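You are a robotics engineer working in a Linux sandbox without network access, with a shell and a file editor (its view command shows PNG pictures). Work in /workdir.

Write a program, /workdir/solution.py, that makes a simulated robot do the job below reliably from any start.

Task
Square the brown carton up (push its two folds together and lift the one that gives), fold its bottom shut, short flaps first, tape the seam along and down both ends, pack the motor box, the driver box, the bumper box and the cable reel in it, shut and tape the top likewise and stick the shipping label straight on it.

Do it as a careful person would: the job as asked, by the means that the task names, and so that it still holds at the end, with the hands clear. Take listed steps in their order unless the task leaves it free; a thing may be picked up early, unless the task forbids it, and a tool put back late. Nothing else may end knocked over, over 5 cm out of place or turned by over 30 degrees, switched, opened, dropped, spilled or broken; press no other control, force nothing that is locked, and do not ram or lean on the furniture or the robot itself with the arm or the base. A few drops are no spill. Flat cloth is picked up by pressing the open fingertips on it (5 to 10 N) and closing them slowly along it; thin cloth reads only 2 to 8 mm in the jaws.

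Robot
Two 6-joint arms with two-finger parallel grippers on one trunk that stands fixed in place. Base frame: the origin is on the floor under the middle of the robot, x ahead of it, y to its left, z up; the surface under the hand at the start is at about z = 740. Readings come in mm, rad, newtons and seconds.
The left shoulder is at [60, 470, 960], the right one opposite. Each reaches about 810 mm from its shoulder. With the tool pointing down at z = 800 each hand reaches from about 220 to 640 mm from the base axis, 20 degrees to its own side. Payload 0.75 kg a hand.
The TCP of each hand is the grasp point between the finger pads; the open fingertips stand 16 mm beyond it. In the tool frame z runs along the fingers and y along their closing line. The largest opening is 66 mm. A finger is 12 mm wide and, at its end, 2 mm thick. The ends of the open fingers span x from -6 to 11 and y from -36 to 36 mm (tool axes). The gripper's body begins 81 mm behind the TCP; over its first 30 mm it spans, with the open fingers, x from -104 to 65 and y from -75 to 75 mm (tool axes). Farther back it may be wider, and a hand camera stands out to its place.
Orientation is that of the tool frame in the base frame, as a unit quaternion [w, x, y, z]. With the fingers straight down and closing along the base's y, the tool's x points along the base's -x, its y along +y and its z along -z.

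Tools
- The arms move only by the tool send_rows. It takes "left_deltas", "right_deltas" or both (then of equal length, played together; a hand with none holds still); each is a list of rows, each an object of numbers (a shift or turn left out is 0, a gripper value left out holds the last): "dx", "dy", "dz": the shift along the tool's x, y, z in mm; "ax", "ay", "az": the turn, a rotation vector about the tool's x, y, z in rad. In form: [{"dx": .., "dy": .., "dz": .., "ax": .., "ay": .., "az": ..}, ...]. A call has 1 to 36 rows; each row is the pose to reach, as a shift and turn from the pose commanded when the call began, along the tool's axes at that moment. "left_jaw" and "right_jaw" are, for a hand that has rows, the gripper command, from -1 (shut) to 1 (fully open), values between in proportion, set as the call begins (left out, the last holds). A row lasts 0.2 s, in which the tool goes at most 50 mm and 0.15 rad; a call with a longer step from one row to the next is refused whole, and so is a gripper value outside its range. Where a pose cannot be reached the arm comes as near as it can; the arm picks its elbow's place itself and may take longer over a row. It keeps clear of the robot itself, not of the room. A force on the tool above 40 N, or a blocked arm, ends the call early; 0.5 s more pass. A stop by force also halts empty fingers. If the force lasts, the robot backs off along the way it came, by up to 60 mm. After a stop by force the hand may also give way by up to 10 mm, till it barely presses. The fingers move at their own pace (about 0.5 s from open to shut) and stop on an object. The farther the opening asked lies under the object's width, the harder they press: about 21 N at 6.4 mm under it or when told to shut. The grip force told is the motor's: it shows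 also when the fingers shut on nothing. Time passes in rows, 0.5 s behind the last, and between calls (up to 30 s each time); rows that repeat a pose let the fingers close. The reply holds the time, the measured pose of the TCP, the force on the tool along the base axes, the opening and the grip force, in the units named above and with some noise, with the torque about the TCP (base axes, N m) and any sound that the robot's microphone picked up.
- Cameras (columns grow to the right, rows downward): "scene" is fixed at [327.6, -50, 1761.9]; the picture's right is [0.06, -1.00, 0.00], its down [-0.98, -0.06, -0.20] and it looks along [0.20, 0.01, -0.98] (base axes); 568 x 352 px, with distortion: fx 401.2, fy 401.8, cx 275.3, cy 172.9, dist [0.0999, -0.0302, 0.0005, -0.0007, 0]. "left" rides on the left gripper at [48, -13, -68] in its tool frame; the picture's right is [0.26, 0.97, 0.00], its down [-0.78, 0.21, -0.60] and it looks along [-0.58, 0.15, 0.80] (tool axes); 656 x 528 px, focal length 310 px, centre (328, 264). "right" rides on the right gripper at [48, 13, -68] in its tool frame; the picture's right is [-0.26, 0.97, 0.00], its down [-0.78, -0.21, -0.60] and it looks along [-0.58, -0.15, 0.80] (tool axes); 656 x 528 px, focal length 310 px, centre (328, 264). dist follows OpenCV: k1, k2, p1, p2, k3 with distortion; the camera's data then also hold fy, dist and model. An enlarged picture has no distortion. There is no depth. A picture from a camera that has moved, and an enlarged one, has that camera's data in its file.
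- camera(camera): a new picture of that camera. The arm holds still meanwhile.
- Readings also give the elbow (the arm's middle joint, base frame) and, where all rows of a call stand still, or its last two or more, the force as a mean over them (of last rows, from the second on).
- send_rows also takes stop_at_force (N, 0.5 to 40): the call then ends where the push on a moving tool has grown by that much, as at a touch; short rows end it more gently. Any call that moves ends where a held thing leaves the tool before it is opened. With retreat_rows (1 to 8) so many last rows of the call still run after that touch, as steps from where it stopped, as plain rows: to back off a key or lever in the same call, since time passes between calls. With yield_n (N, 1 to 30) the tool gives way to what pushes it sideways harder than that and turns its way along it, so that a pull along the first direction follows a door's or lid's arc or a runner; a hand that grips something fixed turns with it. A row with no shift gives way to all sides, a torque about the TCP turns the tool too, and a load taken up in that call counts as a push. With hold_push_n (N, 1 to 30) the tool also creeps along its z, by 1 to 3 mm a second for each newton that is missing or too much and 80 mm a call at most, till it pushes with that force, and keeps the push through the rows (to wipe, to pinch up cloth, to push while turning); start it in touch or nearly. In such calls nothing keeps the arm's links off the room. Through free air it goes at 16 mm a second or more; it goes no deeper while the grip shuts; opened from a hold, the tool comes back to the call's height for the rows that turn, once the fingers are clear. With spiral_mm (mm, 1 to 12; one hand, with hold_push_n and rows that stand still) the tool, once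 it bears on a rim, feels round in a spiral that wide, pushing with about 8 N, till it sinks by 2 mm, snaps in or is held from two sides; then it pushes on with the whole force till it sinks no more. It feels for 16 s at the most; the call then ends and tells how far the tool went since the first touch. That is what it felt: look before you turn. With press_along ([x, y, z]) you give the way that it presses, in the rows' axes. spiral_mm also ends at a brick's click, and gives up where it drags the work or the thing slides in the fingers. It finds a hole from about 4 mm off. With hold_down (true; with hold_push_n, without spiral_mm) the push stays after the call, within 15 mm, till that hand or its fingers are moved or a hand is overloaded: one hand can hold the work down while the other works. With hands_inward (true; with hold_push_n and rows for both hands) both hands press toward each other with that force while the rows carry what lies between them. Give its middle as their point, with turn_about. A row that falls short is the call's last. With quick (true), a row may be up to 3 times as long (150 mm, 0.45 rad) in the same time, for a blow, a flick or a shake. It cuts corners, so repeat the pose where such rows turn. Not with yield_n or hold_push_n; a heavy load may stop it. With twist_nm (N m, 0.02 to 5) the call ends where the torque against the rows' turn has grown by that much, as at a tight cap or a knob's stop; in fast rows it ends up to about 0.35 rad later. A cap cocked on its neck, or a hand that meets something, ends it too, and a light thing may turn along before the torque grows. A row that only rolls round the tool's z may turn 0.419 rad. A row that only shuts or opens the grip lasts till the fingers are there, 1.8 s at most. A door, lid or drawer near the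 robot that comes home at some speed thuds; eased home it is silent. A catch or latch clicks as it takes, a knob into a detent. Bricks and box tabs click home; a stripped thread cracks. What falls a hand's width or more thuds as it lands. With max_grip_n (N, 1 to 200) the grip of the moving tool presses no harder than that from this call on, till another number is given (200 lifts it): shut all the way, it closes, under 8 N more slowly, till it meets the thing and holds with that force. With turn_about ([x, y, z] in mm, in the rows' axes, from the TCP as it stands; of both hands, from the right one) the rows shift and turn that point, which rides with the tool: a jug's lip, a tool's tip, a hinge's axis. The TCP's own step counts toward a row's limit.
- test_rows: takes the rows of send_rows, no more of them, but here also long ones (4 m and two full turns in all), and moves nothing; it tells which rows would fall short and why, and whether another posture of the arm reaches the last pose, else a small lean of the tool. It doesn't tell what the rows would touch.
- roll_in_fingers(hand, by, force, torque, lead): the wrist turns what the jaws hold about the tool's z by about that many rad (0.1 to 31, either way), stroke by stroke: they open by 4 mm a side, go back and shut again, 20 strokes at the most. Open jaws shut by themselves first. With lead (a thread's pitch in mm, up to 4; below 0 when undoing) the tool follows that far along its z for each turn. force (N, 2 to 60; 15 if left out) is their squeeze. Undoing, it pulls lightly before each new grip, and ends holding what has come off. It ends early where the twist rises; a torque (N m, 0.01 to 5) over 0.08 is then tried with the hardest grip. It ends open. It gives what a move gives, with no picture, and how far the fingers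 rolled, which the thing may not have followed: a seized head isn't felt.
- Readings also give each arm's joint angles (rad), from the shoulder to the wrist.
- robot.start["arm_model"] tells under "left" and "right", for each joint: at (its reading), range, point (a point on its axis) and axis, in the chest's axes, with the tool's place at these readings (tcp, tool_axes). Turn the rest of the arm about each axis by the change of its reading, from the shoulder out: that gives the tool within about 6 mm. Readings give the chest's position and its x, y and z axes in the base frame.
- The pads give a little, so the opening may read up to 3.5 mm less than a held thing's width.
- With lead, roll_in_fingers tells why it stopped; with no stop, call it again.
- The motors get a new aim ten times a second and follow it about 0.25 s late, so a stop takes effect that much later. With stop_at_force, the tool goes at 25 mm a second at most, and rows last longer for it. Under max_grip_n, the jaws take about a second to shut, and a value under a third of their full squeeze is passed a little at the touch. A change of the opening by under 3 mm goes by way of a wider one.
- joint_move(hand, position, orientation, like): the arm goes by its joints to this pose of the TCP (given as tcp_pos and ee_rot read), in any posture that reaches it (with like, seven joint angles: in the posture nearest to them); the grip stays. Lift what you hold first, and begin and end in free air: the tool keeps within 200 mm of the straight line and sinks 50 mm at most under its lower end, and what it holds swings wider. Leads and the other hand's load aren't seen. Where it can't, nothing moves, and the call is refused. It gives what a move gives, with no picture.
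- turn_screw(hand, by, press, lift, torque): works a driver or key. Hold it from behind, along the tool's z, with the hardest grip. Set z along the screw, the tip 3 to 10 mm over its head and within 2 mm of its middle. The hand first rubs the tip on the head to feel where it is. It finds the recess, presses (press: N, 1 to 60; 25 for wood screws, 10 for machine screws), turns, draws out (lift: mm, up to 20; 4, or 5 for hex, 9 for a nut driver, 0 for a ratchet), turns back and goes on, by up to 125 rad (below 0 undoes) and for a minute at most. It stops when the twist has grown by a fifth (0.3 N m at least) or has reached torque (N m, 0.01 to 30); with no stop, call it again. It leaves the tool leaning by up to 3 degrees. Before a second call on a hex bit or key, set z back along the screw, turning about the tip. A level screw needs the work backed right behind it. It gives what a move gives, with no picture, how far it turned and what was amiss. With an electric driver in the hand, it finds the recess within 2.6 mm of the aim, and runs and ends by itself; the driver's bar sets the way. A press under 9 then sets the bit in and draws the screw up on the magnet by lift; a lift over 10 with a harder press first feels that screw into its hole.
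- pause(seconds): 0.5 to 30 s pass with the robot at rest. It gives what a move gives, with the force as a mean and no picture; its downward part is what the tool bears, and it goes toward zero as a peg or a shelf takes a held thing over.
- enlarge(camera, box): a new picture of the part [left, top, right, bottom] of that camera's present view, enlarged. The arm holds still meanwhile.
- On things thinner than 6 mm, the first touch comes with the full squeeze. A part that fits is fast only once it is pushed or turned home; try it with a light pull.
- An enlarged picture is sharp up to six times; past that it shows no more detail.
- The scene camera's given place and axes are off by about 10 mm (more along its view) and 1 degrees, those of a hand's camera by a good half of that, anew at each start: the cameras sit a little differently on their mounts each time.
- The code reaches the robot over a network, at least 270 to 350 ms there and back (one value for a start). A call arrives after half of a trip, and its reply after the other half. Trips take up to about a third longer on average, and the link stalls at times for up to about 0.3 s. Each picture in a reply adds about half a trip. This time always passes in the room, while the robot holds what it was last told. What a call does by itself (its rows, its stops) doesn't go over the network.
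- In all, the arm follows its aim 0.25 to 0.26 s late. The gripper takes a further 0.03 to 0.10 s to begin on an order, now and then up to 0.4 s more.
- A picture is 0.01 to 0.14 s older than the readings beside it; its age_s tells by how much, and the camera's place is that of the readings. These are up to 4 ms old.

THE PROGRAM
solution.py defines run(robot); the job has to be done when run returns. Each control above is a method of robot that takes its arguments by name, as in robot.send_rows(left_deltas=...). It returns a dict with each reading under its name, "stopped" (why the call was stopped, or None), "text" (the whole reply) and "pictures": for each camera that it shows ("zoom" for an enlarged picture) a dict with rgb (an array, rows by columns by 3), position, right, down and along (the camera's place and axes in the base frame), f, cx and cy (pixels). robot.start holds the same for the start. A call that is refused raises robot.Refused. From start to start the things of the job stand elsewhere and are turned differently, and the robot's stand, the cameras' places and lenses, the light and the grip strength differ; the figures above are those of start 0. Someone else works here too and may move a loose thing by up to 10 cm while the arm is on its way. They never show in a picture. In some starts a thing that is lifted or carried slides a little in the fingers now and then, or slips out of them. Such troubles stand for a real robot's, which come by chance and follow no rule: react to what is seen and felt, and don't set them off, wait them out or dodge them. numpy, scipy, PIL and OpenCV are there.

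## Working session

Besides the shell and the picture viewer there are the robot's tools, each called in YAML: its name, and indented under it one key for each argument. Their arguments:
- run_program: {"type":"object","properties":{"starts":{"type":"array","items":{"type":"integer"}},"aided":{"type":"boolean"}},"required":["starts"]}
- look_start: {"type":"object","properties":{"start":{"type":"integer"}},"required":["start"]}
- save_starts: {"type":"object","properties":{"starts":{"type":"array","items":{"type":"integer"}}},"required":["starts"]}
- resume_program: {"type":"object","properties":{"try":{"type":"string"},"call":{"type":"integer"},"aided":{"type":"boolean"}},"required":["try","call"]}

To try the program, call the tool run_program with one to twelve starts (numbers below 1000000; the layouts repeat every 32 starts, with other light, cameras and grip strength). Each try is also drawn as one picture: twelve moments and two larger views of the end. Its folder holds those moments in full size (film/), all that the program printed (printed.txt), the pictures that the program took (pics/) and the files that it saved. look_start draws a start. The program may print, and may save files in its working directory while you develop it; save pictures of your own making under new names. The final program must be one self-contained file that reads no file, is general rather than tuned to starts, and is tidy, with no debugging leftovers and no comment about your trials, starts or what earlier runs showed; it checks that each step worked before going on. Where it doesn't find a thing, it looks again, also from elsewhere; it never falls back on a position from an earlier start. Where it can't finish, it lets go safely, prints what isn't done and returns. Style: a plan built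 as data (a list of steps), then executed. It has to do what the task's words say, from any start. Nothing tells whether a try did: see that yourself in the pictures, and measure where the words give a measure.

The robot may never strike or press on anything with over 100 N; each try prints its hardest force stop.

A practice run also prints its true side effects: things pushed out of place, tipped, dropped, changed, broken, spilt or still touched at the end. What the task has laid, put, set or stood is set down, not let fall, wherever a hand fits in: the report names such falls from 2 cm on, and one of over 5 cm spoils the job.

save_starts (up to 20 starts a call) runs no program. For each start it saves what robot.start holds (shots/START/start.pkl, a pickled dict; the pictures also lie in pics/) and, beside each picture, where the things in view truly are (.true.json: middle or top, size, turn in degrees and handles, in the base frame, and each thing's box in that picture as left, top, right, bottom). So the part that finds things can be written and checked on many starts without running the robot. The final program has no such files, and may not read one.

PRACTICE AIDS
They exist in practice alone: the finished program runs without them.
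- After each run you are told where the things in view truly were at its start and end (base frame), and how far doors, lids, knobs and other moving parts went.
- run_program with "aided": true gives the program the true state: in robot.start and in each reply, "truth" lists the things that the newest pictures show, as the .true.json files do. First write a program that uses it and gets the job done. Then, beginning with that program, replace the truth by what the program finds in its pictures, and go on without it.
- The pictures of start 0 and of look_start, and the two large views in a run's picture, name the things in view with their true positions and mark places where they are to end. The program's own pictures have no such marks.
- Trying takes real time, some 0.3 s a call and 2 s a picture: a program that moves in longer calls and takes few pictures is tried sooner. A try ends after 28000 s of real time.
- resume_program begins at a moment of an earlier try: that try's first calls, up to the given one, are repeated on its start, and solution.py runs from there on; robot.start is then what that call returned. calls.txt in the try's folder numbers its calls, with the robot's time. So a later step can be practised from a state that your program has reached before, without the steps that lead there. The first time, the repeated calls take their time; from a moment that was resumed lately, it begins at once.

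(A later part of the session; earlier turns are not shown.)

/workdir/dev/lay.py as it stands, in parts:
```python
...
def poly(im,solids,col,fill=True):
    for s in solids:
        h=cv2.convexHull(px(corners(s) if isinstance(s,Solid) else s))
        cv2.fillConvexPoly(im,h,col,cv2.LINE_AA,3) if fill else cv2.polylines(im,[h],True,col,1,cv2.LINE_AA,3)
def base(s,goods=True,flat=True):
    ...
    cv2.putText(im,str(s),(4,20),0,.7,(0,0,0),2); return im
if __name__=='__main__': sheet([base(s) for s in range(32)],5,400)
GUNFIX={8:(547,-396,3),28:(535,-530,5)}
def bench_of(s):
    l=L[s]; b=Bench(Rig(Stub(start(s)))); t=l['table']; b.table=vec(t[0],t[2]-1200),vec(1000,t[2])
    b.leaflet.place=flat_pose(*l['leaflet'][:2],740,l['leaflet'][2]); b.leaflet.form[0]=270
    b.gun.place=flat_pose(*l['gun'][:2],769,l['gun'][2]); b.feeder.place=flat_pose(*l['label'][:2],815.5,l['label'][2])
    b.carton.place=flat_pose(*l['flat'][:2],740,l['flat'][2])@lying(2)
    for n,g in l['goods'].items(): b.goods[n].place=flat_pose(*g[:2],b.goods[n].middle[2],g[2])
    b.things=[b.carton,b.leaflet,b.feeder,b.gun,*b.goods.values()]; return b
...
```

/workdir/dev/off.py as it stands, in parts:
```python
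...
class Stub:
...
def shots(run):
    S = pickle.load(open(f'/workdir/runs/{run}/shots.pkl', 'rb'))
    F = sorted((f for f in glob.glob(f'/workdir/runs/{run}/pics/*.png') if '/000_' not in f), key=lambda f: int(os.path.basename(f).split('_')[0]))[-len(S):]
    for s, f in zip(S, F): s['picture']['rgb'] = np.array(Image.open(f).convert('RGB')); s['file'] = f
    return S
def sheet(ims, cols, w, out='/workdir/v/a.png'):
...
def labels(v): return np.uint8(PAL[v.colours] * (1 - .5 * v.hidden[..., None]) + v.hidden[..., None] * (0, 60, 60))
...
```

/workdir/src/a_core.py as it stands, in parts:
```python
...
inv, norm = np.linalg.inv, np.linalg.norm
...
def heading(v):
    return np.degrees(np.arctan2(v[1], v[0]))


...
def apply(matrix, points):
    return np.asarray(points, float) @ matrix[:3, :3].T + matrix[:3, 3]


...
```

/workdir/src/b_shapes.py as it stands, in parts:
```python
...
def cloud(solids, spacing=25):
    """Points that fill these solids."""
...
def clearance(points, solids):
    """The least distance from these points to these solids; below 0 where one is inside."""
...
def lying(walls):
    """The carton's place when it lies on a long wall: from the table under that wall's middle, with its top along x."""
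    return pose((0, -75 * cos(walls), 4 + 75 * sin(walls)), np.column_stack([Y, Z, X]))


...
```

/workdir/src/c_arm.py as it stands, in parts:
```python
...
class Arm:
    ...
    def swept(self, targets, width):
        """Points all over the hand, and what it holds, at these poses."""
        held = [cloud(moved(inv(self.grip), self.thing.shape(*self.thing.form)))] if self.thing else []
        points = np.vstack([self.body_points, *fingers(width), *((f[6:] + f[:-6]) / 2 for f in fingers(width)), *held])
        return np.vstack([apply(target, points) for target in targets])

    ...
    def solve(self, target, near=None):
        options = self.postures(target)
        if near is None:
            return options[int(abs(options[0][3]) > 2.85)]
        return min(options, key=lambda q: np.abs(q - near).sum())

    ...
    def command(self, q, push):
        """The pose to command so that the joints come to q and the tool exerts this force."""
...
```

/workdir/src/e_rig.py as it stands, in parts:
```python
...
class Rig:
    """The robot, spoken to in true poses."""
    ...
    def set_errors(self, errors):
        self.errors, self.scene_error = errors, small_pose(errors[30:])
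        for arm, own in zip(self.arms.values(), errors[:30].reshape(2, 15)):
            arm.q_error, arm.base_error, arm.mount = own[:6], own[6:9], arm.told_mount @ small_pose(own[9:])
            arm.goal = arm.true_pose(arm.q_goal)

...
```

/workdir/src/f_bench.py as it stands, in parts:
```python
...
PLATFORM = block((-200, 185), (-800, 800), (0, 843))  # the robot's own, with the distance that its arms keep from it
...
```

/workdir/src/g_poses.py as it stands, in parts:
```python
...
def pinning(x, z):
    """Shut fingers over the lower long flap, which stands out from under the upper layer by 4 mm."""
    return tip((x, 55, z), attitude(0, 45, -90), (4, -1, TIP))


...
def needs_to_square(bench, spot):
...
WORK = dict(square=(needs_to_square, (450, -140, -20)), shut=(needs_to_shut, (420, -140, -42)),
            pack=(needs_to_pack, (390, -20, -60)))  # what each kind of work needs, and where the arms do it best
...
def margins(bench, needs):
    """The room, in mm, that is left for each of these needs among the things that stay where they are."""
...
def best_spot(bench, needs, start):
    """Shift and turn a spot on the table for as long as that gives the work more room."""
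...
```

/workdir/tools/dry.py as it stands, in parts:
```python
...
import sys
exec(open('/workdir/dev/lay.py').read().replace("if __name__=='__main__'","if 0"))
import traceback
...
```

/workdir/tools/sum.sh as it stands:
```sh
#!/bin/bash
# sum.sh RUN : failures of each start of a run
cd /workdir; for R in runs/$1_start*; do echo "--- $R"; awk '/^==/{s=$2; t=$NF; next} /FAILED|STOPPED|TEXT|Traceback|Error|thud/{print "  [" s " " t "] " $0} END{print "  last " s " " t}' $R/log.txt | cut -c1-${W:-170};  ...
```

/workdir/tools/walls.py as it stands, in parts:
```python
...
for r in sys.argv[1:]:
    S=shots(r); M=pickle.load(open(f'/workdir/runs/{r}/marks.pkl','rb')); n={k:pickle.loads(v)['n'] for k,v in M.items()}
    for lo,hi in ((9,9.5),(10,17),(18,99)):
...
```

```bash
cd /workdir; mkdir -p dev/bak/src081; cp src/*.py dev/bak/src081; sed -i 's/| cut -c1/| grep -v "fold_short_flap.*held thing" | cut -c1/' tools/sum.sh; W=130 tools/sum.sh 081 | grep -v "last 22"
```

```text
--- runs/081_start100
--- runs/081_start101
  [18 t=879] FAILED the tape has gaps
  [18 t=1023] FAILED the tape has gaps
  [18 t=1182] FAILED the tape has gaps
  [18 t=1340] FAILED the tape has gaps
  [18 t=1499] FAILED the tape has gaps
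  last 18 t=1499
--- runs/081_start107
--- runs/081_start114
--- runs/081_start117
--- runs/081_start125
--- runs/081_start130
  [3 t=187]    TEXT 91 square_up:1512 left hand out of reach, approached as far as the arm can: row 2 (row 2: the arm would meet t
  [3 t=187] FAILED a move was stopped: out of reach, approached as far as the arm can: row 2
  [3 t=214]    TEXT 103 square_up:1512 left hand out of reach, approached as far as the arm can: row 2 (row 2: the arm would meet 
  [3 t=214] FAILED a move was stopped: out of reach, approached as far as the arm can: row 2
  [3 t=214]    TEXT 106 withdraw:1946 left hand out of reach, approached as far as the arm can: row 1 (row 1: the arm would meet t
  [3 t=214]    TEXT 109 withdraw:1946 left hand out of reach, approached as far as the arm can: row 1 (row 1: the arm would meet t
  [3 t=235]    TEXT 116 square_up:1512 left hand out of reach, approached as far as the arm can: row 1 (row 1: the arm would meet 
  [3 t=235] FAILED a move was stopped: out of reach, approached as far as the arm can: row 1
  [3 t=262]    TEXT 128 square_up:1512 left hand out of reach, approached as far as the arm can: row 1 (row 1: the arm would meet 
  [3 t=262] FAILED a move was stopped: out of reach, approached as far as the arm can: row 1
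  [3 t=293]    TEXT 140 square_up:1512 left hand out of reach, approached as far as the arm can: row 2 (row 2: the arm would meet 
  [3 t=293] FAILED a move was stopped: out of reach, approached as far as the arm can: row 2
  [3 t=293]    TEXT 143 withdraw:1946 left hand out of reach, approached as far as the arm can: row 1 (row 1: the arm would meet t
  [3 t=293]    TEXT 146 withdraw:1946 left hand out of reach, approached as far as the arm can: row 1 (row 1: the arm would meet t
  last 3 t=293
--- runs/081_start168
  [2 t=127] FAILED the flat carton does not come along
  [2 t=188] FAILED the flat carton does not come along
  [2 t=245] FAILED the flat carton does not come along
  [2 t=302] FAILED the flat carton does not come along
  [2 t=359] FAILED the flat carton does not come along
  last 2 t=359
--- runs/081_start31
  [18 t=848] FAILED the tape has gaps
  [18 t=991] FAILED the tape has gaps
--- runs/081_start80
  [18 t=793]    STOPPED 364 put_gun_back:1772 stopped in row 9 (right hand): the held thing left the tool; the commanded pose is n
  [18 t=793] FAILED a move was stopped: stopped in row 9 (right hand): the held thing left the tool; the commanded pose is now the
  [22 t=998] FAILED the tape gun is not where it should be
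  [22 t=1029] FAILED the tape gun is not where it should be
  [22 t=1058] FAILED the tape gun is not where it should be
  [22 t=1086] FAILED the tape gun is not where it should be
  [22 t=1115] FAILED the tape gun is not where it should be
--- runs/081_start97
  [1 t=86] FAILED the motor box is not where it should be
  [18 t=863]    STOPPED 374 take_gun:1707 stopped in row 11 (right hand): the held thing left the tool; the commanded pose is now 
  [18 t=863] FAILED a move was stopped: stopped in row 11 (right hand): the held thing left the tool; the commanded pose is now th
--- runs/081_start99
```

```bash
cd /workdir && awk '/^== 2 /{f=1} f' runs/081_start130/log.txt | grep -v PIC | head -22 | cut -c1-230; echo; awk '/^== 2 /{f=1} f' runs/081_start168/log.txt | grep -v PIC | head -17 | cut -c1-170; grep -h "fingers have missed\|meet" runs/06[67]*/log.txt | cut -c1-200 | head -5
```

```text
== 2 draw the flat carton into reach call 78 t=167
   SEEN scene 0.94 brown carton [447,-293,747] h119 [2,0,0,0,0,0,0,0,0]
  [80 t=177] drag_flat:1487 |l [316,-189,793] e[-3.8,-3.4,-0.4] F[-4,12,2] w0 |r [505,-393,798] e[2.9,-0.1,0.4] F[-3,-2,2] w0
   SEEN scene 0.93 brown carton [447,-293,747] h119 [2,0,0,0,0,0,0,0,0] ERR [-0.8,-4.1,0.4] 0.4deg z[0.9,0.5,-0.0] true [2,0,0,-99,0,0,0,0,-99]
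  [82 t=179] drag_flat:1488 |l [317,-189,772] e[-2.5,-4.2,4.6] F[-1,3,1] w0 |r [504,-394,773] e[1.5,-0.3,0.7] F[1,-1,2] w0
  [83 t=180] drag_flat:1489 |l [317,-188,767] e[-3.2,-3.2,4.0] F[-3,6,5] w0 |r [502,-394,768] e[-0.4,-0.7,0.1] F[0,-1,9] w0
  [84 t=185] drag_flat:1490 |l [427,-137,764] e[-4.1,-1.6,1.4] F[-6,10,6] w0 |r [355,-399,770] e[5.3,-2.2,1.9] F[5,-1,2] w0
  [85 t=187] drag_flat:1491 |l [431,-137,807] e[0.2,-1.3,4.2] F[6,-13,-2] w0 |r [350,-397,809] e[0.9,0.0,0.6] F[0,0,-4] w0
   SEEN scene 0.94 brown carton [412,-308,747] h61 [2,0,0,0,0,0,0,0,0] ERR [-0.3,-3.9,0.4] 0.3deg z[0.9,-0.5,-0.0] true [2,0,0,-99,0,0,0,0,0]
== 3 square the carton up call 86 t=187
   SEEN scene 0.96 brown carton [412,-308,747] h61 [2,0,0,0,0,0,0,0,0] ERR [-0.3,-4.1,0.4] 0.3deg z[0.9,-0.5,-0.0] true [2,0,0,-99,0,0,0,0,0]
  [88 t=192] square_up:1510 |l [343,-128,801] e[-0.7,-0.8,8.9] F[0,2,2] w0 |r [306,-451,810] e[-0.1,-0.4,0.8] F[3,0,-2] w66
   SEEN scene 0.97 brown carton [412,-308,747] h61 [2,0,0,0,0,0,0,0,0] ERR [-0.2,-3.9,0.4] 0.3deg z[0.9,-0.5,-0.0] true [2,0,0,-99,0,0,0,0,0]
  [90 t=195] square_up:1511 |l [343,-129,763] e[-0.2,-2.3,1.7] F[-2,9,4] w0 |r [305,-450,776] e[-1.1,-0.0,-1.6] F[0,2,2] w66
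   TEXT 91 square_up:1512 left hand out of reach, approached as far as the arm can: row 2 (row 2: the arm would meet the robot's body; short by 8.0 mm and 0.0 rad)
  [91 t=196] square_up:1512 |l [343,-129,761] e[0.0,0.0,0.0] F[-1,6,4] w0 |r [304,-452,772] e[0.0,0.0,0.0] F[0,0,2] w66
FAILED a move was stopped: out of reach, approached as far as the arm can: row 2
  [92 t=198] withdraw:1945 |l [343,-129,761] e[-0.5,-0.3,-0.3] F[-1,7,2] w25
  [93 t=199] withdraw:1945 |r [305,-452,772] e[0.2,0.0,0.0] F[0,0,2] w66
  [94 t=201] withdraw:1946 |l [330,-121,800] e[-0.9,1.4,-0.1] F[2,-9,-4] w25 |r [301,-458,815] e[0.6,1.2,-0.1] F[0,0,-4] w66
  [96 t=210] withdraw:1952 |l [250,578,1081] e[-0.2,-2.2,0.6] F[4,0,2] w25
  [98 t=214] withdraw:1952 |r [249,-579,1081] e[-1.1,0.5,0.6] F[0,0,-3] w66

== 2 draw the flat carton into reach call 58 t=127
   SEEN scene 0.92 brown carton [449,-184,747] h58 [2,0,0,0,0,0,0,0,0]
  [60 t=136] drag_flat:1487 |l [464,-25,794] e[-5.7,-2.5,0.2] F[0,-1,2] w0 |r [387,-282,797] e[0.1,-1.2,-0.8] F[-1,0,3] w0
   SEEN scene 0.91 brown carton [449,-184,747] h58 [2,0,0,0,0,0,0,0,0] ERR [-2.1,-1.8,0.3] 0.3deg z[0.8,-0.5,0.0] true [2,0,0,-99,0,0,0,-99,0]
  [62 t=138] drag_flat:1488 |l [465,-25,769] e[-4.6,-3.1,0.4] F[-5,5,3] w0 |r [388,-282,772] e[0.3,-0.8,-0.1] F[2,1,3] w0
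  [63 t=139] drag_flat:1489 |l [466,-26,767] e[-3.8,-3.3,2.6] F[-5,6,7] w0 |r [387,-282,769] e[0.2,-1.1,1.1] F[0,0,10] w0
  [64 t=146] drag_flat:1490 |l [426,122,766] e[-1.1,0.5,-0.8] F[6,-6,-2] w0 |r [309,-124,769] e[-5.6,-2.0,0.6] F[-8,-8,9] w0
  [65 t=148] drag_flat:1491 |l [427,121,809] e[-0.0,-0.6,1.7] F[0,0,-2] w0 |r [316,-121,812] e[1.4,0.3,3.9] F[0,1,-3] w0
   SEEN scene 0.93 brown carton [390,-50,747] h47 [2,0,0,0,0,0,0,0,0] ERR [-1.8,-1.8,0.3] 0.2deg z[0.7,-0.7,0.0] true [2,0,0,-99,0,0,0,-99,0]
  [67 t=150] drag_flat:1487 |l [443,96,798] e[-1.0,-2.6,1.8] F[-5,4,1] w0 |r [314,-135,801] e[2.2,-0.6,3.1] F[4,5,-3] w0
   SEEN scene 0.95 brown carton [390,-50,747] h47 [2,0,0,0,0,0,0,0,0] ERR [-1.8,-1.6,0.3] 0.3deg z[0.7,-0.7,0.0] true [2,0,0,-99,0,0,0,-99,0]
  [69 t=153] drag_flat:1488 |l [443,96,773] e[-0.8,-3.2,1.8] F[-1,0,1] w0 |r [314,-135,772] e[2.2,-1.3,-0.2] F[1,0,2] w0
  [70 t=154] drag_flat:1489 |l [442,96,768] e[-1.7,-2.5,1.7] F[-2,3,6] w0 |r [313,-136,768] e[1.6,-1.8,-0.0] F[0,0,10] w0
  [71 t=159] drag_flat:1490 |l [425,122,767] e[-1.5,0.5,0.0] F[4,-4,-1] w0 |r [307,-126,769] e[-7.7,-4.3,0.9] F[-11,-13,14] w0
  [72 t=160] drag_flat:1491 |l [427,120,810] e[0.3,-1.3,2.7] F[0,0,-4] w0 |r [316,-123,811] e[1.3,-1.5,2.5] F[-1,0,-2] w0
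   SEEN scene 0.94 brown carton [386,-44,747] h45 [2,0,0,0,0,0,0,0,0] ERR [-1.8,-1.5,0.3] 0.3deg z[0.7,-0.7,-0.0] true [2,0,0,-99,0,0,0,-99,0]
  [74 t=163] drag_flat:1487 |l [448,100,798] e[3.6,-2.4,1.7] F[-5,5,2] w0 |r [307,-125,803] e[1.6,1.2,4.5] F[4,4,-2] w0
FAILED the fingers have missed the motor box
FAILED the fingers have missed the lower flap
FAILED the fingers have missed the lower flap
```

```bash
cd /workdir && cat > /tmp/t.py <<'E'
exec(open('/workdir/dev/lay.py').read().replace("if __name__=='__main__'","if 0"))
import multiprocessing as mp
def one(s):
    b=bench_of(s); p=best_spot(b,*WORK['square']); m=margins(b,needs_to_square(b,p))
    return s,p,m
ims=[]
for s,p,m in mp.Pool(2).map(one,range(32)):
    if m.min()<12: print(s,np.int32([*p[:2,3],heading(p[:,0])]),'feeder,leaf,gun,plat,foot',np.int32(m[:5]),'arms',np.int32(m[5:]))
    if s in (2,8,6,5):
        im=base(s,False); b=bench_of(s); n=needs_to_square(b,p); poly(im,[n.points],(0,160,0),False)
        for h,t,w in n.poses[:6]: poly(im,[b.arms[h].swept([t],w)],(200,0,200),False)
        ims.append(im)
sheet(ims,4,380)
for r in ('081_start130','081_start168'):
    d=pickle.loads(pickle.load(open(f'/workdir/runs/{r}/marks.pkl','rb'))[1]); p=d['bench']['spots']['square']; print(r,p[:2,3],heading(p[:,0]),d['bench']['table'],d['errors'][6:9],d['errors'][:6]*1000)
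E
python3 /tmp/t.py
```

```text
2 [ 450 -230  -31] feeder,leaf,gun,plat,foot [ 3 71 47  9 52] arms [ 25  34  33  42 110 107  15  45]
3 [ 492 -110  -13] feeder,leaf,gun,plat,foot [  6  36  11  25 144] arms [ 48  52  46  68 101 110  36  71]
5 [ 444 -212  -36] feeder,leaf,gun,plat,foot [20 13 40 10 71] arms [ 36  35  28  38 101  98  26  44]
8 [ 462 -116  -24] feeder,leaf,gun,plat,foot [  1 119   4  11  44] arms [45 46 28 53 91 96 39 59]
11 [ 486 -110  -15] feeder,leaf,gun,plat,foot [  6  26   9  23 133] arms [ 51  55  42  65  99 108  37  68]
17 [ 468 -128  -22] feeder,leaf,gun,plat,foot [125  16 -12  16 110] arms [ 49  50  33  55  97 103  35  60]
18 [ 462 -140  -12] feeder,leaf,gun,plat,foot [ 18   3  23   6 103] arms [ 37  41  48  62 114 120  34  63]
19 [ 480 -140  -22] feeder,leaf,gun,plat,foot [ 53  86 -13  26  66] arms [ 48  51  35  57  99 106  30  61]
20 [ 444 -134  -36] feeder,leaf,gun,plat,foot [62 11 22 10 35] arms [26 29 19 43 77 79 35 51]
27 [ 444 -122  -36] feeder,leaf,gun,plat,foot [24 17 22 10 31] arms [26 29 17 44 73 75 38 52]
081_start130 [ 450. -236.] -31.999999999999993 (array([ 230., -565.]), array([905., 345.])) [1.5 4.4 1.4] [-38.6  -6.5   0.5 140.6 -20.3  10. ]
081_start168 [432.  28.] -38.0 (array([ 280., -135.]), array([955., 445.])) [-1.4  3.9  0.7] [-13.8  -3.4  -0.9  67.  -14.1  -7.7]
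```

View /workdir/v/a.png

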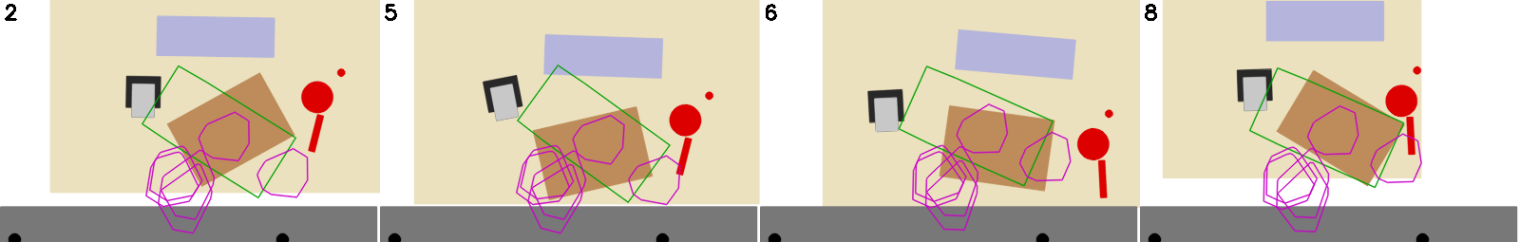

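```bash
cd /workdir && cat > /tmp/t.py <<'E'
exec(open('/workdir/dev/off.py').read())
out=[]
for r in sorted(glob.glob('/workdir/runs/0[678][0148]_start*/marks.pkl')):
    M=pickle.load(open(r,'rb'))
    if 3 not in M: continue
    d=pickle.loads(M[3])
    if 'scene' not in d or 'table' not in d['bench']: continue
    st=dict(d['reading']); st['pictures']=dict(scene=dict(d['scene'],rgb=np.zeros((352,568,3),np.uint8))); rig=Rig(Stub(st)); rig.set_errors(d['errors']); a=rig.arms['left']
    p,f=d['things']['brown carton']; flat=p@inv(lying(f[0])); P=cloud(a.body,6); o=[]
    for x,z,F in ((-137,10,0),(-137,0,4),(-116,4,14)):
        T=flat@pinning(x,z); o+=[clearance(apply(T,P),[PLATFORM]),clearance(apply(a.command(a.solve(T),-F*Z),P),[PLATFORM])]
    out.append((o[3],r.split('/')[3],np.int32(o),np.int32(d['errors'][[3,18]]*1000),np.int32(np.ravel(d['bench']['table']))[[0,1,3]],round(d['things']['tape gun'][0][1,3])))
for o in sorted(out)[:9]: print(*o[1:])
print([(o[1][9:],*o[4].tolist(),o[5]) for o in out if o[4][2]-o[4][1]<1100]); print(np.sort(np.abs([o[3] for o in out]).ravel())[-12:])
E
python3 /tmp/t.py; grep -h TEXT runs/081_start130/log.txt | sed 's/.*TEXT//; s/left hand.*body//' | paste -sd' '; grep -A1 "TEXT 116" runs/081_start130/log.txt | tail -1
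```

```text
081_start130 [  4   0   4 -17  22   0] [140 -15] [ 230 -565  345] -554
074_start20 [12 -4  4 -9 22  7] [51 -9] [ 230 -745  445] -442
081_start114 [-2  3 -8 -4  4  3] [  4 -48] [ 235 -660  445] -501
080_start113 [20 13 18 -1 35 19] [55 52] [ 230 -695  495] -388
081_start101 [ 2 21  0  2 17 23] [ 32 -34] [ 190 -750  395] -553
074_start70 [ 4 22  3  3 22 24] [  0 -15] [ 175 -800  295] -643
080_start102 [ 5  8  4  4 24 20] [  0 -15] [ 185 -660  295] -642
074_start3 [16 15 16  6 34 26] [ -1 -10] [ 230 -750  445] -450
068_start70 [10 26  9  7 28 29] [  1 -15] [ 175 -800  295] -643
[('44', 285, -515, 400, -513), ('70', 175, -800, 295, -643), ('85', 285, -560, 395, -498), ('118', 280, -525, 490, -420), ('124', 280, -605, 395, -498), ('70', 175, -800, 295, -643), ('85', 285, -560, 395, -498), ('85', 285, -560, 395, -498), ('102', 185, -660, 295, -642), ('27', 230, -455, 455, -415), ('77', 330, -445, 450, -482), ('80', 285, -495, 395, -525), ('100', 330, -475, 400, -498), ('125', 280, -370, 500, -443), ('130', 230, -565, 345, -554), ('31', 230, -705, 345, -551), ('80', 285, -500, 395, -525)]
[ 71  71  71  72  72  73  73  74  77 100 131 140]
 91 square_up:1512 ; short by 8.0 mm and 0.0 rad)  103 square_up:1512 ; short by 3.0 mm and 0.0 rad)  106 withdraw:1946 ; short by 25.0 mm and 0.017 rad)  109 withdraw:1946 ; short by 10.0 mm and 0.0 rad)  116 square_up:1512 ; short by 5.0 mm and 0.0 rad)  128 square_up:1512 ; short by 5.0 mm and 0.0 rad)  140 square_up:1512 ; short by 4.0 mm and 0.0 rad)  143 withdraw:1946 ; short by 26.0 mm and 0.017 rad)  146 withdraw:1946 ; short by 10.0 mm and 0.0 rad)
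  [116 t=244] square_up:1512 |l [344,-129,764] e[0.0,0.0,0.0] F[-1,2,2] w0 |r [303,-449,774] e[0.0,0.0,0.0] F[0,1,2] w66
```

```bash
cd /workdir && cat > /tmp/t.py <<'E'
exec(open('/workdir/dev/off.py').read())
ims=[]
for r in ('081_start168','081_start125'):
    S=shots(r); M=pickle.load(open(f'/workdir/runs/{r}/marks.pkl','rb')); b,v=bench_of(dict(S[0],state=M[1])); ims+=[v.rgb,labels(v)]
sheet(ims,4,380)
E
python3 /tmp/t.py
```

```text
(no output)
```

View /workdir/v/a.png

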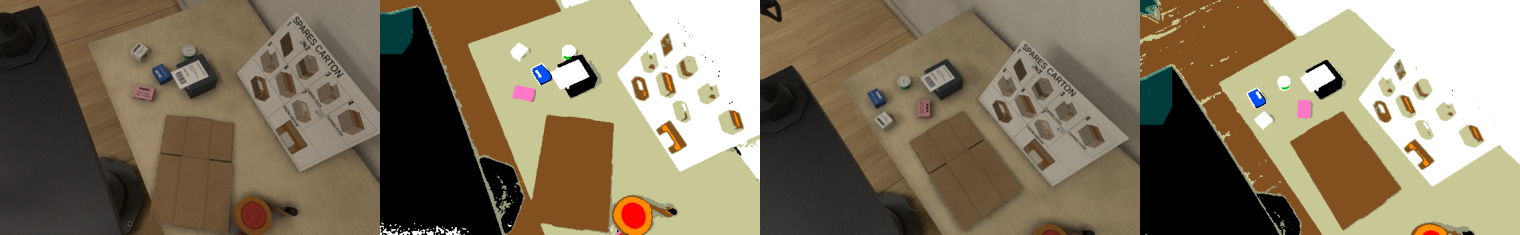

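```bash
cd /workdir && wc -l src/*.py && cat src/a_core.py src/b_shapes.py src/c_arm.py
```

```text
  116 src/a_core.py
  156 src/b_shapes.py
  158 src/c_arm.py
  255 src/d_sight.py
  143 src/e_rig.py
  202 src/f_bench.py
  219 src/g_poses.py
  656 src/h_steps.py
   70 src/i_plan.py
 1975 total
import itertools
import re
from collections import Counter, namedtuple
from copy import copy
from functools import lru_cache

import cv2
import numpy as np
from scipy.spatial.transform import Rotation

# ---------------------------------------------------------------- geometry (mm; angles in degrees unless named q)

X, Y, Z = np.eye(3)
inv, norm = np.linalg.inv, np.linalg.norm


def vec(*values):
    return np.array(values, float)


def unit(v):
    return np.asarray(v, float) / norm(v)


def sin(degrees):
    return np.sin(np.radians(degrees))


def cos(degrees):
    return np.cos(np.radians(degrees))


def heading(v):
    return np.degrees(np.arctan2(v[1], v[0]))


def wrap(degrees, period=360):
    return (degrees + period / 2) % period - period / 2


def rot(axis, degrees):
    return Rotation.from_rotvec(unit(axis) * np.radians(degrees)).as_matrix()


def frame(z, x=None, y=None):
    """Rotation with this z axis, and with its x or y axis as near as can be to the one given."""
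    z = unit(z)
    x = np.cross(y, z) if x is None else x - z * np.dot(x, z)
    return np.column_stack([unit(x), np.cross(z, unit(x)), z])


def pose(position=(0, 0, 0), rotation=np.eye(3)):
    matrix = np.eye(4)
    matrix[:3, :3], matrix[:3, 3] = rotation, position
    return matrix


def flat_pose(x, y, z, yaw):
    return pose((x, y, z), rot(Z, yaw))


def small_pose(six):
    return pose(six[:3], Rotation.from_rotvec(six[3:]).as_matrix())


def apply(matrix, points):
    return np.asarray(points, float) @ matrix[:3, :3].T + matrix[:3, 3]


def raised(matrix, height):
    return pose(height * Z) @ matrix


def backed(matrix, distance):
    return matrix @ pose(-distance * Z)


def between(a, b, t):
    turn = Rotation.from_matrix(a[:3, :3].T @ b[:3, :3]).as_rotvec()
    return pose((1 - t) * a[:3, 3] + t * b[:3, 3], a[:3, :3] @ Rotation.from_rotvec(t * turn).as_matrix())


def gap(a, b):
    """Distance and angle between two poses."""
    cosine = (np.trace(a[:3, :3].T @ b[:3, :3]) - 1) / 2
    return norm(a[:3, 3] - b[:3, 3]), np.degrees(np.arccos(np.clip(cosine, -1, 1)))


def near(a, b, distance, angle):
    return np.all(np.less(gap(a, b), (distance, angle)))


def rx(q):
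    c, s = np.cos(q), np.sin(q)
    return np.array([[1, 0, 0], [0, c, -s], [0, s, c]])


def ry(q):
    c, s = np.cos(q), np.sin(q)
    return np.array([[c, 0, s], [0, 1, 0], [-s, 0, c]])


def rz(q):
    c, s = np.cos(q), np.sin(q)
    return np.array([[c, -s, 0], [s, c, 0], [0, 0, 1]])


class Trouble(Exception):
    """A step did not go as it should."""


def expect(condition, complaint):
    if not condition:
        raise Trouble(complaint)


# ---------------------------------------------------------------- the shapes of things

Solid = namedtuple('Solid', 'place half sides')  # a prism: a block with 4 sides, a drum with more
TABLE = 740.0


def block(x, y, z, place=np.eye(4)):
    low, high = np.array([x, y, z], float).T
    return Solid(place @ pose((low + high) / 2), np.abs(high - low) / 2, 4)


def drum(x, y, radius, z):
    return block((x - radius, x + radius), (y - radius, y + radius), z)._replace(sides=32)


def moved(place, solids):
    return [solid._replace(place=place @ solid.place) for solid in solids]


@lru_cache
def unit_prism(sides):
    """Corners, face normals and edges (two corners and two faces each, the upright ones last)."""
    k = np.arange(sides)
    after, angles = (k + 1) % sides, 360 * k / sides
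    ring = np.column_stack([cos(angles - 180 / sides), sin(angles - 180 / sides), 0 * k]) / cos(180 / sides)
    normals = np.vstack([np.column_stack([cos(angles), sin(angles), 0 * k]), -Z, Z])
    edges = np.hstack([[k, after, k, 0 * k + sides], [k + sides, after + sides, k, 0 * k + sides + 1],
                       [after, after + sides, k, after]])
    return np.vstack([ring - Z, ring + Z]), normals, edges


def corners(solid):
    return apply(solid.place, unit_prism(solid.sides)[0] * solid.half)


def cloud(solids, spacing=25):
    """Points that fill these solids."""
    points = []
    for solid in solids:
        lattice = np.stack(np.meshgrid(*(np.linspace(-1, 1, 2 + int(2 * half / spacing)) for half in solid.half)), -1)
        lattice = lattice.reshape(-1, 3)
        if solid.sides > 4:
            lattice[:, :2] /= np.maximum(1, norm(lattice[:, :2], axis=1, keepdims=True))
        points.append(apply(solid.place, lattice * solid.half))
    return np.vstack(points)


def within(solid, points):
    return (points - solid.place[:3, 3]) @ solid.place[:3, :3]


def clearance(points, solids):
    """The least distance from these points to these solids; below 0 where one is inside."""
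    least = np.inf
    for solid in solids:
        local = within(solid, points)
        out = np.abs(local) - solid.half
        if solid.sides > 4:
            out = np.column_stack([np.hypot(local[:, 0], local[:, 1]) - solid.half[0], out[:, 2]])
        least = min(least, np.min(norm(np.maximum(out, 0), axis=1) + np.minimum(out.max(1), 0)))
    return least


def carton_shape(walls, *flaps):
    """x runs to the short wall that lies uppermost in the flat carton, y to the long one that does, z to the top.

    walls is 0 when flat and 90 when square; the flaps (bottom, then top; each at +x, +y, -x, -y) are shut at 90.
    """
    across, outward = vec(-cos(walls), sin(walls), 0), vec(sin(walls), cos(walls), 0)
    solids = []
    for side, (middle, out) in enumerate([(110 * X, outward), (75 * across, Y), (-110 * X, -outward), (-75 * across, -Y)]):
        wall = pose(middle + 2 * out, np.column_stack([out, vec(-out[1], out[0], 0), Z]))
        length, height = (110, 48) if side % 2 else (75, 44)
        solids.append(block((-2, 2), (-length, length), (-height, height), wall))
        for end, angle in zip((-1, 1), flaps[side::4]):
            hinge = wall @ pose(end * height * Z, ry(-end * np.radians(angle)))
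            solids.append(block((-2, 2), (3 - length, length - 3), (0, end * 76), hinge))
    return solids


def lying(walls):
    """The carton's place when it lies on a long wall: from the table under that wall's middle, with its top along x."""
    return pose((0, -75 * cos(walls), 4 + 75 * sin(walls)), np.column_stack([Y, Z, X]))


ROLLER = vec(104, -60.5, 2)


def gun_shape():
    """From the middle of the roll, x runs toward the nose and z along the roll's axis."""
    return [drum(0, 0, 53.7, (-22, 26)), drum(0, 0, 36.7, (0, 26.4)), block((-188.5, -59.5), (-36.5, -16), (-13, 14)),
            drum(*ROLLER[:2], 12, (-24, 28))]


def box_shape(length, width, height):
    return [block((-length / 2, length / 2), (-width / 2, width / 2), (-height / 2, height / 2))]


def reel_shape(length, width, height):
    top = height / 2
    return [drum(0, 0, width / 2, (top - 1.5, top)), drum(0, 0, width / 2, (-top, 1.5 - top)),
            drum(0, 0, length / 2 - 5, (1.5 - top, top - 1.5))]


def label_shape():
    """x runs along the label, away from the end that stands over the feeder's edge."""
    return box_shape(114, 76, 0.2)


def feeder_shape():
    """With the label on it, and in the label's frame."""
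    return label_shape() + [block((-24, 84), (-59, 59), (-75.5, -1.5))]


def leaflet_shape(length):
    """From the middle of its foot, it leans back along x."""
    return [block((0, length), (-205, 205), (-2, 0), pose(6 * Z, rot(Y, -60)))]


def resting(height, roll=0, pitch=0, form=()):
    """One way that a thing can lie: its place, from the table under it, and its form."""
    return pose(height * Z, rot(Y, -pitch) @ rot(X, roll)), vec(*form)


def box_rests(length, width, height):
    return [resting(height / 2, form=(length, width, height)), resting(width / 2, form=(length, height, width))]


GUN_RESTS = [resting(29), resting(59.3, 90, 7), resting(53.7, -90, 21), resting(27, 180)]
REEL_RESTS = [resting(17, form=(54, 54, 34)), resting(27, 90, form=(54, 54, 34))]


class Thing:
    """Something on the table: its colours, its shape, the ways it can lie (the usual one first) and how it was last seen."""

    def __init__(self, name, colours, shape, rests, yaws=range(-90, 90, 10)):
        self.name, self.colours, self.shape, self.rests, self.yaws = name, colours.split(), shape, rests, yaws
        self.place, self.form = pose((500, 0, TABLE)) @ rests[0][0], rests[0][1]
        self.astray = False  # it was dropped or missed, and may lie any way

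    @property
    def middle(self):
        return self.place[:3, 3]

    @property
    def under(self):
        return flat_pose(*self.middle[:2], TABLE, heading(self.place[:, 0]))

    def solids(self):
        return moved(self.place, self.shape(*self.form))

    def states(self):
        """The places and forms that it may have, but for shifts and turns on the table."""
        return [(self.under @ place, form) for place, form in self.rests] if self.astray else [(self.place, self.form)]


# ---------------------------------------------------------------- the arms

HANDS = ('left', 'right')
UPPER_ARM, FOREARM, HAND_LENGTH = 305.9, 300.0, 199.8
ELBOW_CRANK = np.arctan2(60, 300)
WRIST_TO_TOOL = np.array([[0, 0, 1.0], [0, 1, 0], [-1, 0, 0]])
Q_MIN = vec(-3.054, -1.815, 0.035, -3.054, -1.833, -3.054)
Q_MAX = vec(3.054, 1.222, 3.107, 3.054, 2.199, 3.054)
STIFFNESS = vec(80, 250, 210, 80, 45, 11) * 1000  # N mm per rad
TIP = 16.0  # how far the fingertips stand beyond the TCP
OPEN = 66.0


def lean(azimuth, tilt):
    """A direction that is tilted from straight down toward an azimuth."""
    return vec(cos(azimuth) * sin(tilt), sin(azimuth) * sin(tilt), -cos(tilt))


def attitude(azimuth=0, tilt=0, spin=0):
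    """The fingers straight down, spun about the vertical, then tilted toward an azimuth."""
    return rot(vec(sin(azimuth), -cos(azimuth), 0), tilt) @ rot(Z, spin) @ frame(-Z, y=Y)


def tip(point, rotation, spot=(0, 0, TIP)):
    """The tool pose that has a spot of the fingers, by default their very end, at this point."""
    return pose(point, rotation) @ pose(-vec(*spot))


@lru_cache
def fingers(width):
    """Points all over either finger, in the tool frame."""
    return [np.array([(3.5 + x * breadth, side * (width / 2 + y * depth), z)
                      for z, breadth, depth in ((TIP, 6, 2), (-7, 14, 12), (-30, 22, 22), (-52, 30, 32), (-70, 30, 32))
                      for x in (-1, 0, 1) for y in (0, 1)]) for side in (1, -1)]


class Arm:
    """Kinematics of one arm, with the errors of its joints' zeros, its sag and its friction."""

    def __init__(self, name, scene_camera):
        self.name = name
        self.side = 1 if name == 'left' else -1
        self.shoulder = vec(60, 470 * self.side, 960)
        swing, radius = (120, 280) if self.side * scene_camera[1] > 480 else (30, 220)  # out of the scene camera's sight
        self.rest = pose(self.shoulder + radius * lean(self.side * swing, 90) + 120 * Z, attitude(spin=self.side * (swing - 30)))
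        self.q_error, self.base_error = np.zeros(6), np.zeros(3)
        sight = frame(vec(-0.58, 0.15 * self.side, 0.80), x=vec(0.26 * self.side, 0.97, 0))
        self.mount = self.told_mount = pose((48, -13 * self.side, -68), sight)
        self.body = [block((-20, 20), (-76, 76), (-96, -70)), block((-45, 26), (-32, 32), (-220, -96)),
                     block((36, 65), vec(-14, 14) - 13 * self.side, (-94, -68)), block((-112, -45), (-22, 22), (-140, -97))]
        self.body_points = cloud(self.body)
        self.hold(None)
        self.goal = self.q_goal = self.sent = None  # pose wanted, readings wanted, pose last commanded
        self.rub = np.zeros(6)  # the way that each joint last moved
        self.push = np.zeros(3)
        self.contact = np.zeros(3)  # where in the tool frame a push acts
        self.adrift = False  # the pose last commanded is known only roughly

    def hold(self, thing, grip=np.eye(4), weight=0):
        """Note what the hand holds, the tool's pose in that thing's frame, and how many newtons of it the hand bears."""
        self.thing, self.grip, self.weight = thing, grip, weight

    def chain(self, q):
        """Tool pose, joint axes and points on them, as the robot reckons them from its readings."""
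        s = -self.side
        waist = rz(s * q[0])
        elbow = self.shoulder + waist @ ry(q[1] + ELBOW_CRANK)[:, 2] * UPPER_ARM
        fore = waist @ ry(q[1] + q[2] - np.pi / 2)
        wrist = elbow + fore[:, 0] * FOREARM
        rolled = fore @ rx(s * q[3])
        hand = rolled @ ry(q[4]) @ rx(s * q[5])
        axes = np.array([s * Z, waist[:, 1], waist[:, 1], s * fore[:, 0], rolled[:, 1], s * hand[:, 0]])
        points = np.array([self.shoulder, self.shoulder, elbow, wrist, wrist, wrist])
        return pose(wrist + hand[:, 0] * HAND_LENGTH, hand @ WRIST_TO_TOOL), axes, points

    def true_pose(self, q):
        return pose(self.base_error) @ self.chain(q + self.q_error)[0]

    def swept(self, targets, width):
        """Points all over the hand, and what it holds, at these poses."""
        held = [cloud(moved(inv(self.grip), self.thing.shape(*self.thing.form)))] if self.thing else []
        points = np.vstack([self.body_points, *fingers(width), *((f[6:] + f[:-6]) / 2 for f in fingers(width)), *held])
        return np.vstack([apply(target, points) for target in targets])

    def solids(self, q):
        """The hand without its fingers, the forearm and the upper arm."""
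        tool, _, points = self.chain(q + self.q_error)
        links = [block((-32, 32), (-32, 32), (-20, norm(b - a) + 20), pose(a, frame(b - a, x=Z + X / 100)))
                 for a, b in (points[2:4], points[1:3])]
        return moved(pose(self.base_error), moved(tool, self.body) + links)

    def wrist(self, target):
        return target[:3, 3] - target[:3, 2] * HAND_LENGTH - self.base_error - self.shoulder

    def postures(self, target):
        """Joint readings at which the tool truly has this pose, as far as the arm reaches: wrist bent down, then up."""
        s, wrist = -self.side, self.wrist(target)
        reach = np.clip(norm(wrist), 100, UPPER_ARM + FOREARM - 6)
        waist = np.arctan2(wrist[1], wrist[0])
        q1 = (np.arctan2(np.hypot(*wrist[:2]), wrist[2]) - ELBOW_CRANK
              - np.arccos((UPPER_ARM ** 2 + reach ** 2 - FOREARM ** 2) / (2 * UPPER_ARM * reach)))
        q2 = ELBOW_CRANK + np.arccos((reach ** 2 - UPPER_ARM ** 2 - FOREARM ** 2) / (2 * UPPER_ARM * FOREARM))
        rest = (rz(waist) @ ry(q1 + q2 - np.pi / 2)).T @ target[:3, :3] @ WRIST_TO_TOOL.T
        bend = np.arccos(np.clip(rest[0, 0], -1, 1))
        return [vec(s * waist, q1, q2, s * np.arctan2(k * rest[1, 0], -k * rest[2, 0]), k * bend,
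                    s * np.arctan2(k * rest[0, 1], k * rest[0, 2])) - self.q_error for k in (1, -1)]

    def solve(self, target, near=None):
        options = self.postures(target)
        if near is None:
            return options[int(abs(options[0][3]) > 2.85)]
        return min(options, key=lambda q: np.abs(q - near).sum())

    def margin(self, target):
        """Roughly how many mm a pose is from full stretch, from a joint's end and from a straight wrist."""
        slack = UPPER_ARM + FOREARM - 12 - norm(self.wrist(target))
        q = self.postures(target)[0]
        ends = np.minimum(q - Q_MIN, Q_MAX - q) - vec(0.05, 0.03, 0.03, 0.1, 0.1, 0.05)
        return min(slack, 150 * ends.min(), 100 * (abs(q[4]) - 0.15))

    def aloft(self, target, level):
        """The pose with its wrist raised to a level, and drawn in as far as it has to be."""
        wrist = self.wrist(target)
        rise = max(0, level - self.shoulder[2] - wrist[2])
        span = np.sqrt(max(norm(wrist), 580) ** 2 - (wrist[2] + rise) ** 2)
        return pose((*wrist[:2] * min(0, span / norm(wrist[:2]) - 1), rise)) @ target

    def sweep(self, first, last):
        """Poses, one row apart, that lead from one posture to another with all joints turning evenly."""
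        count = 1 + int(np.abs(last - first).max() / 0.2)
        while True:
            poses = [self.true_pose(q) for q in np.linspace(first, last, count + 1)]
            excess = max(np.max(np.divide(gap(a, b), (40, 7))) for a, b in zip(poses, poses[1:]))
            if excess <= 1:
                return poses
            count = int(count * excess) + 1

    def looking(self, eye, target, spin=0, rise=0.35):
        """The pose that has the hand's camera at eye, with the target above the fingers in its picture."""
        free = self.mount[:3, 2] - rise * self.mount[:3, 1]
        rotation = frame(np.subtract(target, eye), x=-vec(cos(spin), sin(spin), 0)) @ frame(free, x=X).T
        return tip(eye, rotation, self.mount[:3, 3])

    def command(self, q, push):
        """The pose to command so that the joints come to q and the tool exerts this force."""
        self.rub = np.clip(self.rub + (q - self.q_goal) / 0.004, -1, 1)
        self.q_goal = q
        tool, axes, points = self.chain(q)
        upper, fore, along, across = (axes @ np.cross(v, -Z) for v in (
            unit(points[2] - points[1]), unit(points[3] - points[2]), tool[:3, 2], tool[:3, 0]))
        sag = (vec(0, 17, 0, 0, 0, 0) * upper + vec(0, 12.3, 9.9, 0, 0, 0) * fore
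               + vec(0, 3, 3.6, 10.5, 6.8, 0) * along + vec(0, -1.3, 1.5, -1.6, -2.5, 0) * across) / 1000
        sag -= self.weight * np.cross(axes, (tool @ inv(self.grip))[:3, 3] - points)[:, 2] / STIFFNESS
        effort = np.cross(axes, apply(tool, self.contact) - points) @ push / STIFFNESS - sag
        friction = vec(4.6, 3.6, 6.3, 5, 3.8, 7.4) / 1000 + vec(0, 0.48, 0.45, 0, 0, 0) * np.abs(effort)
        return self.chain(q + effort + friction * self.rub)[0]
```

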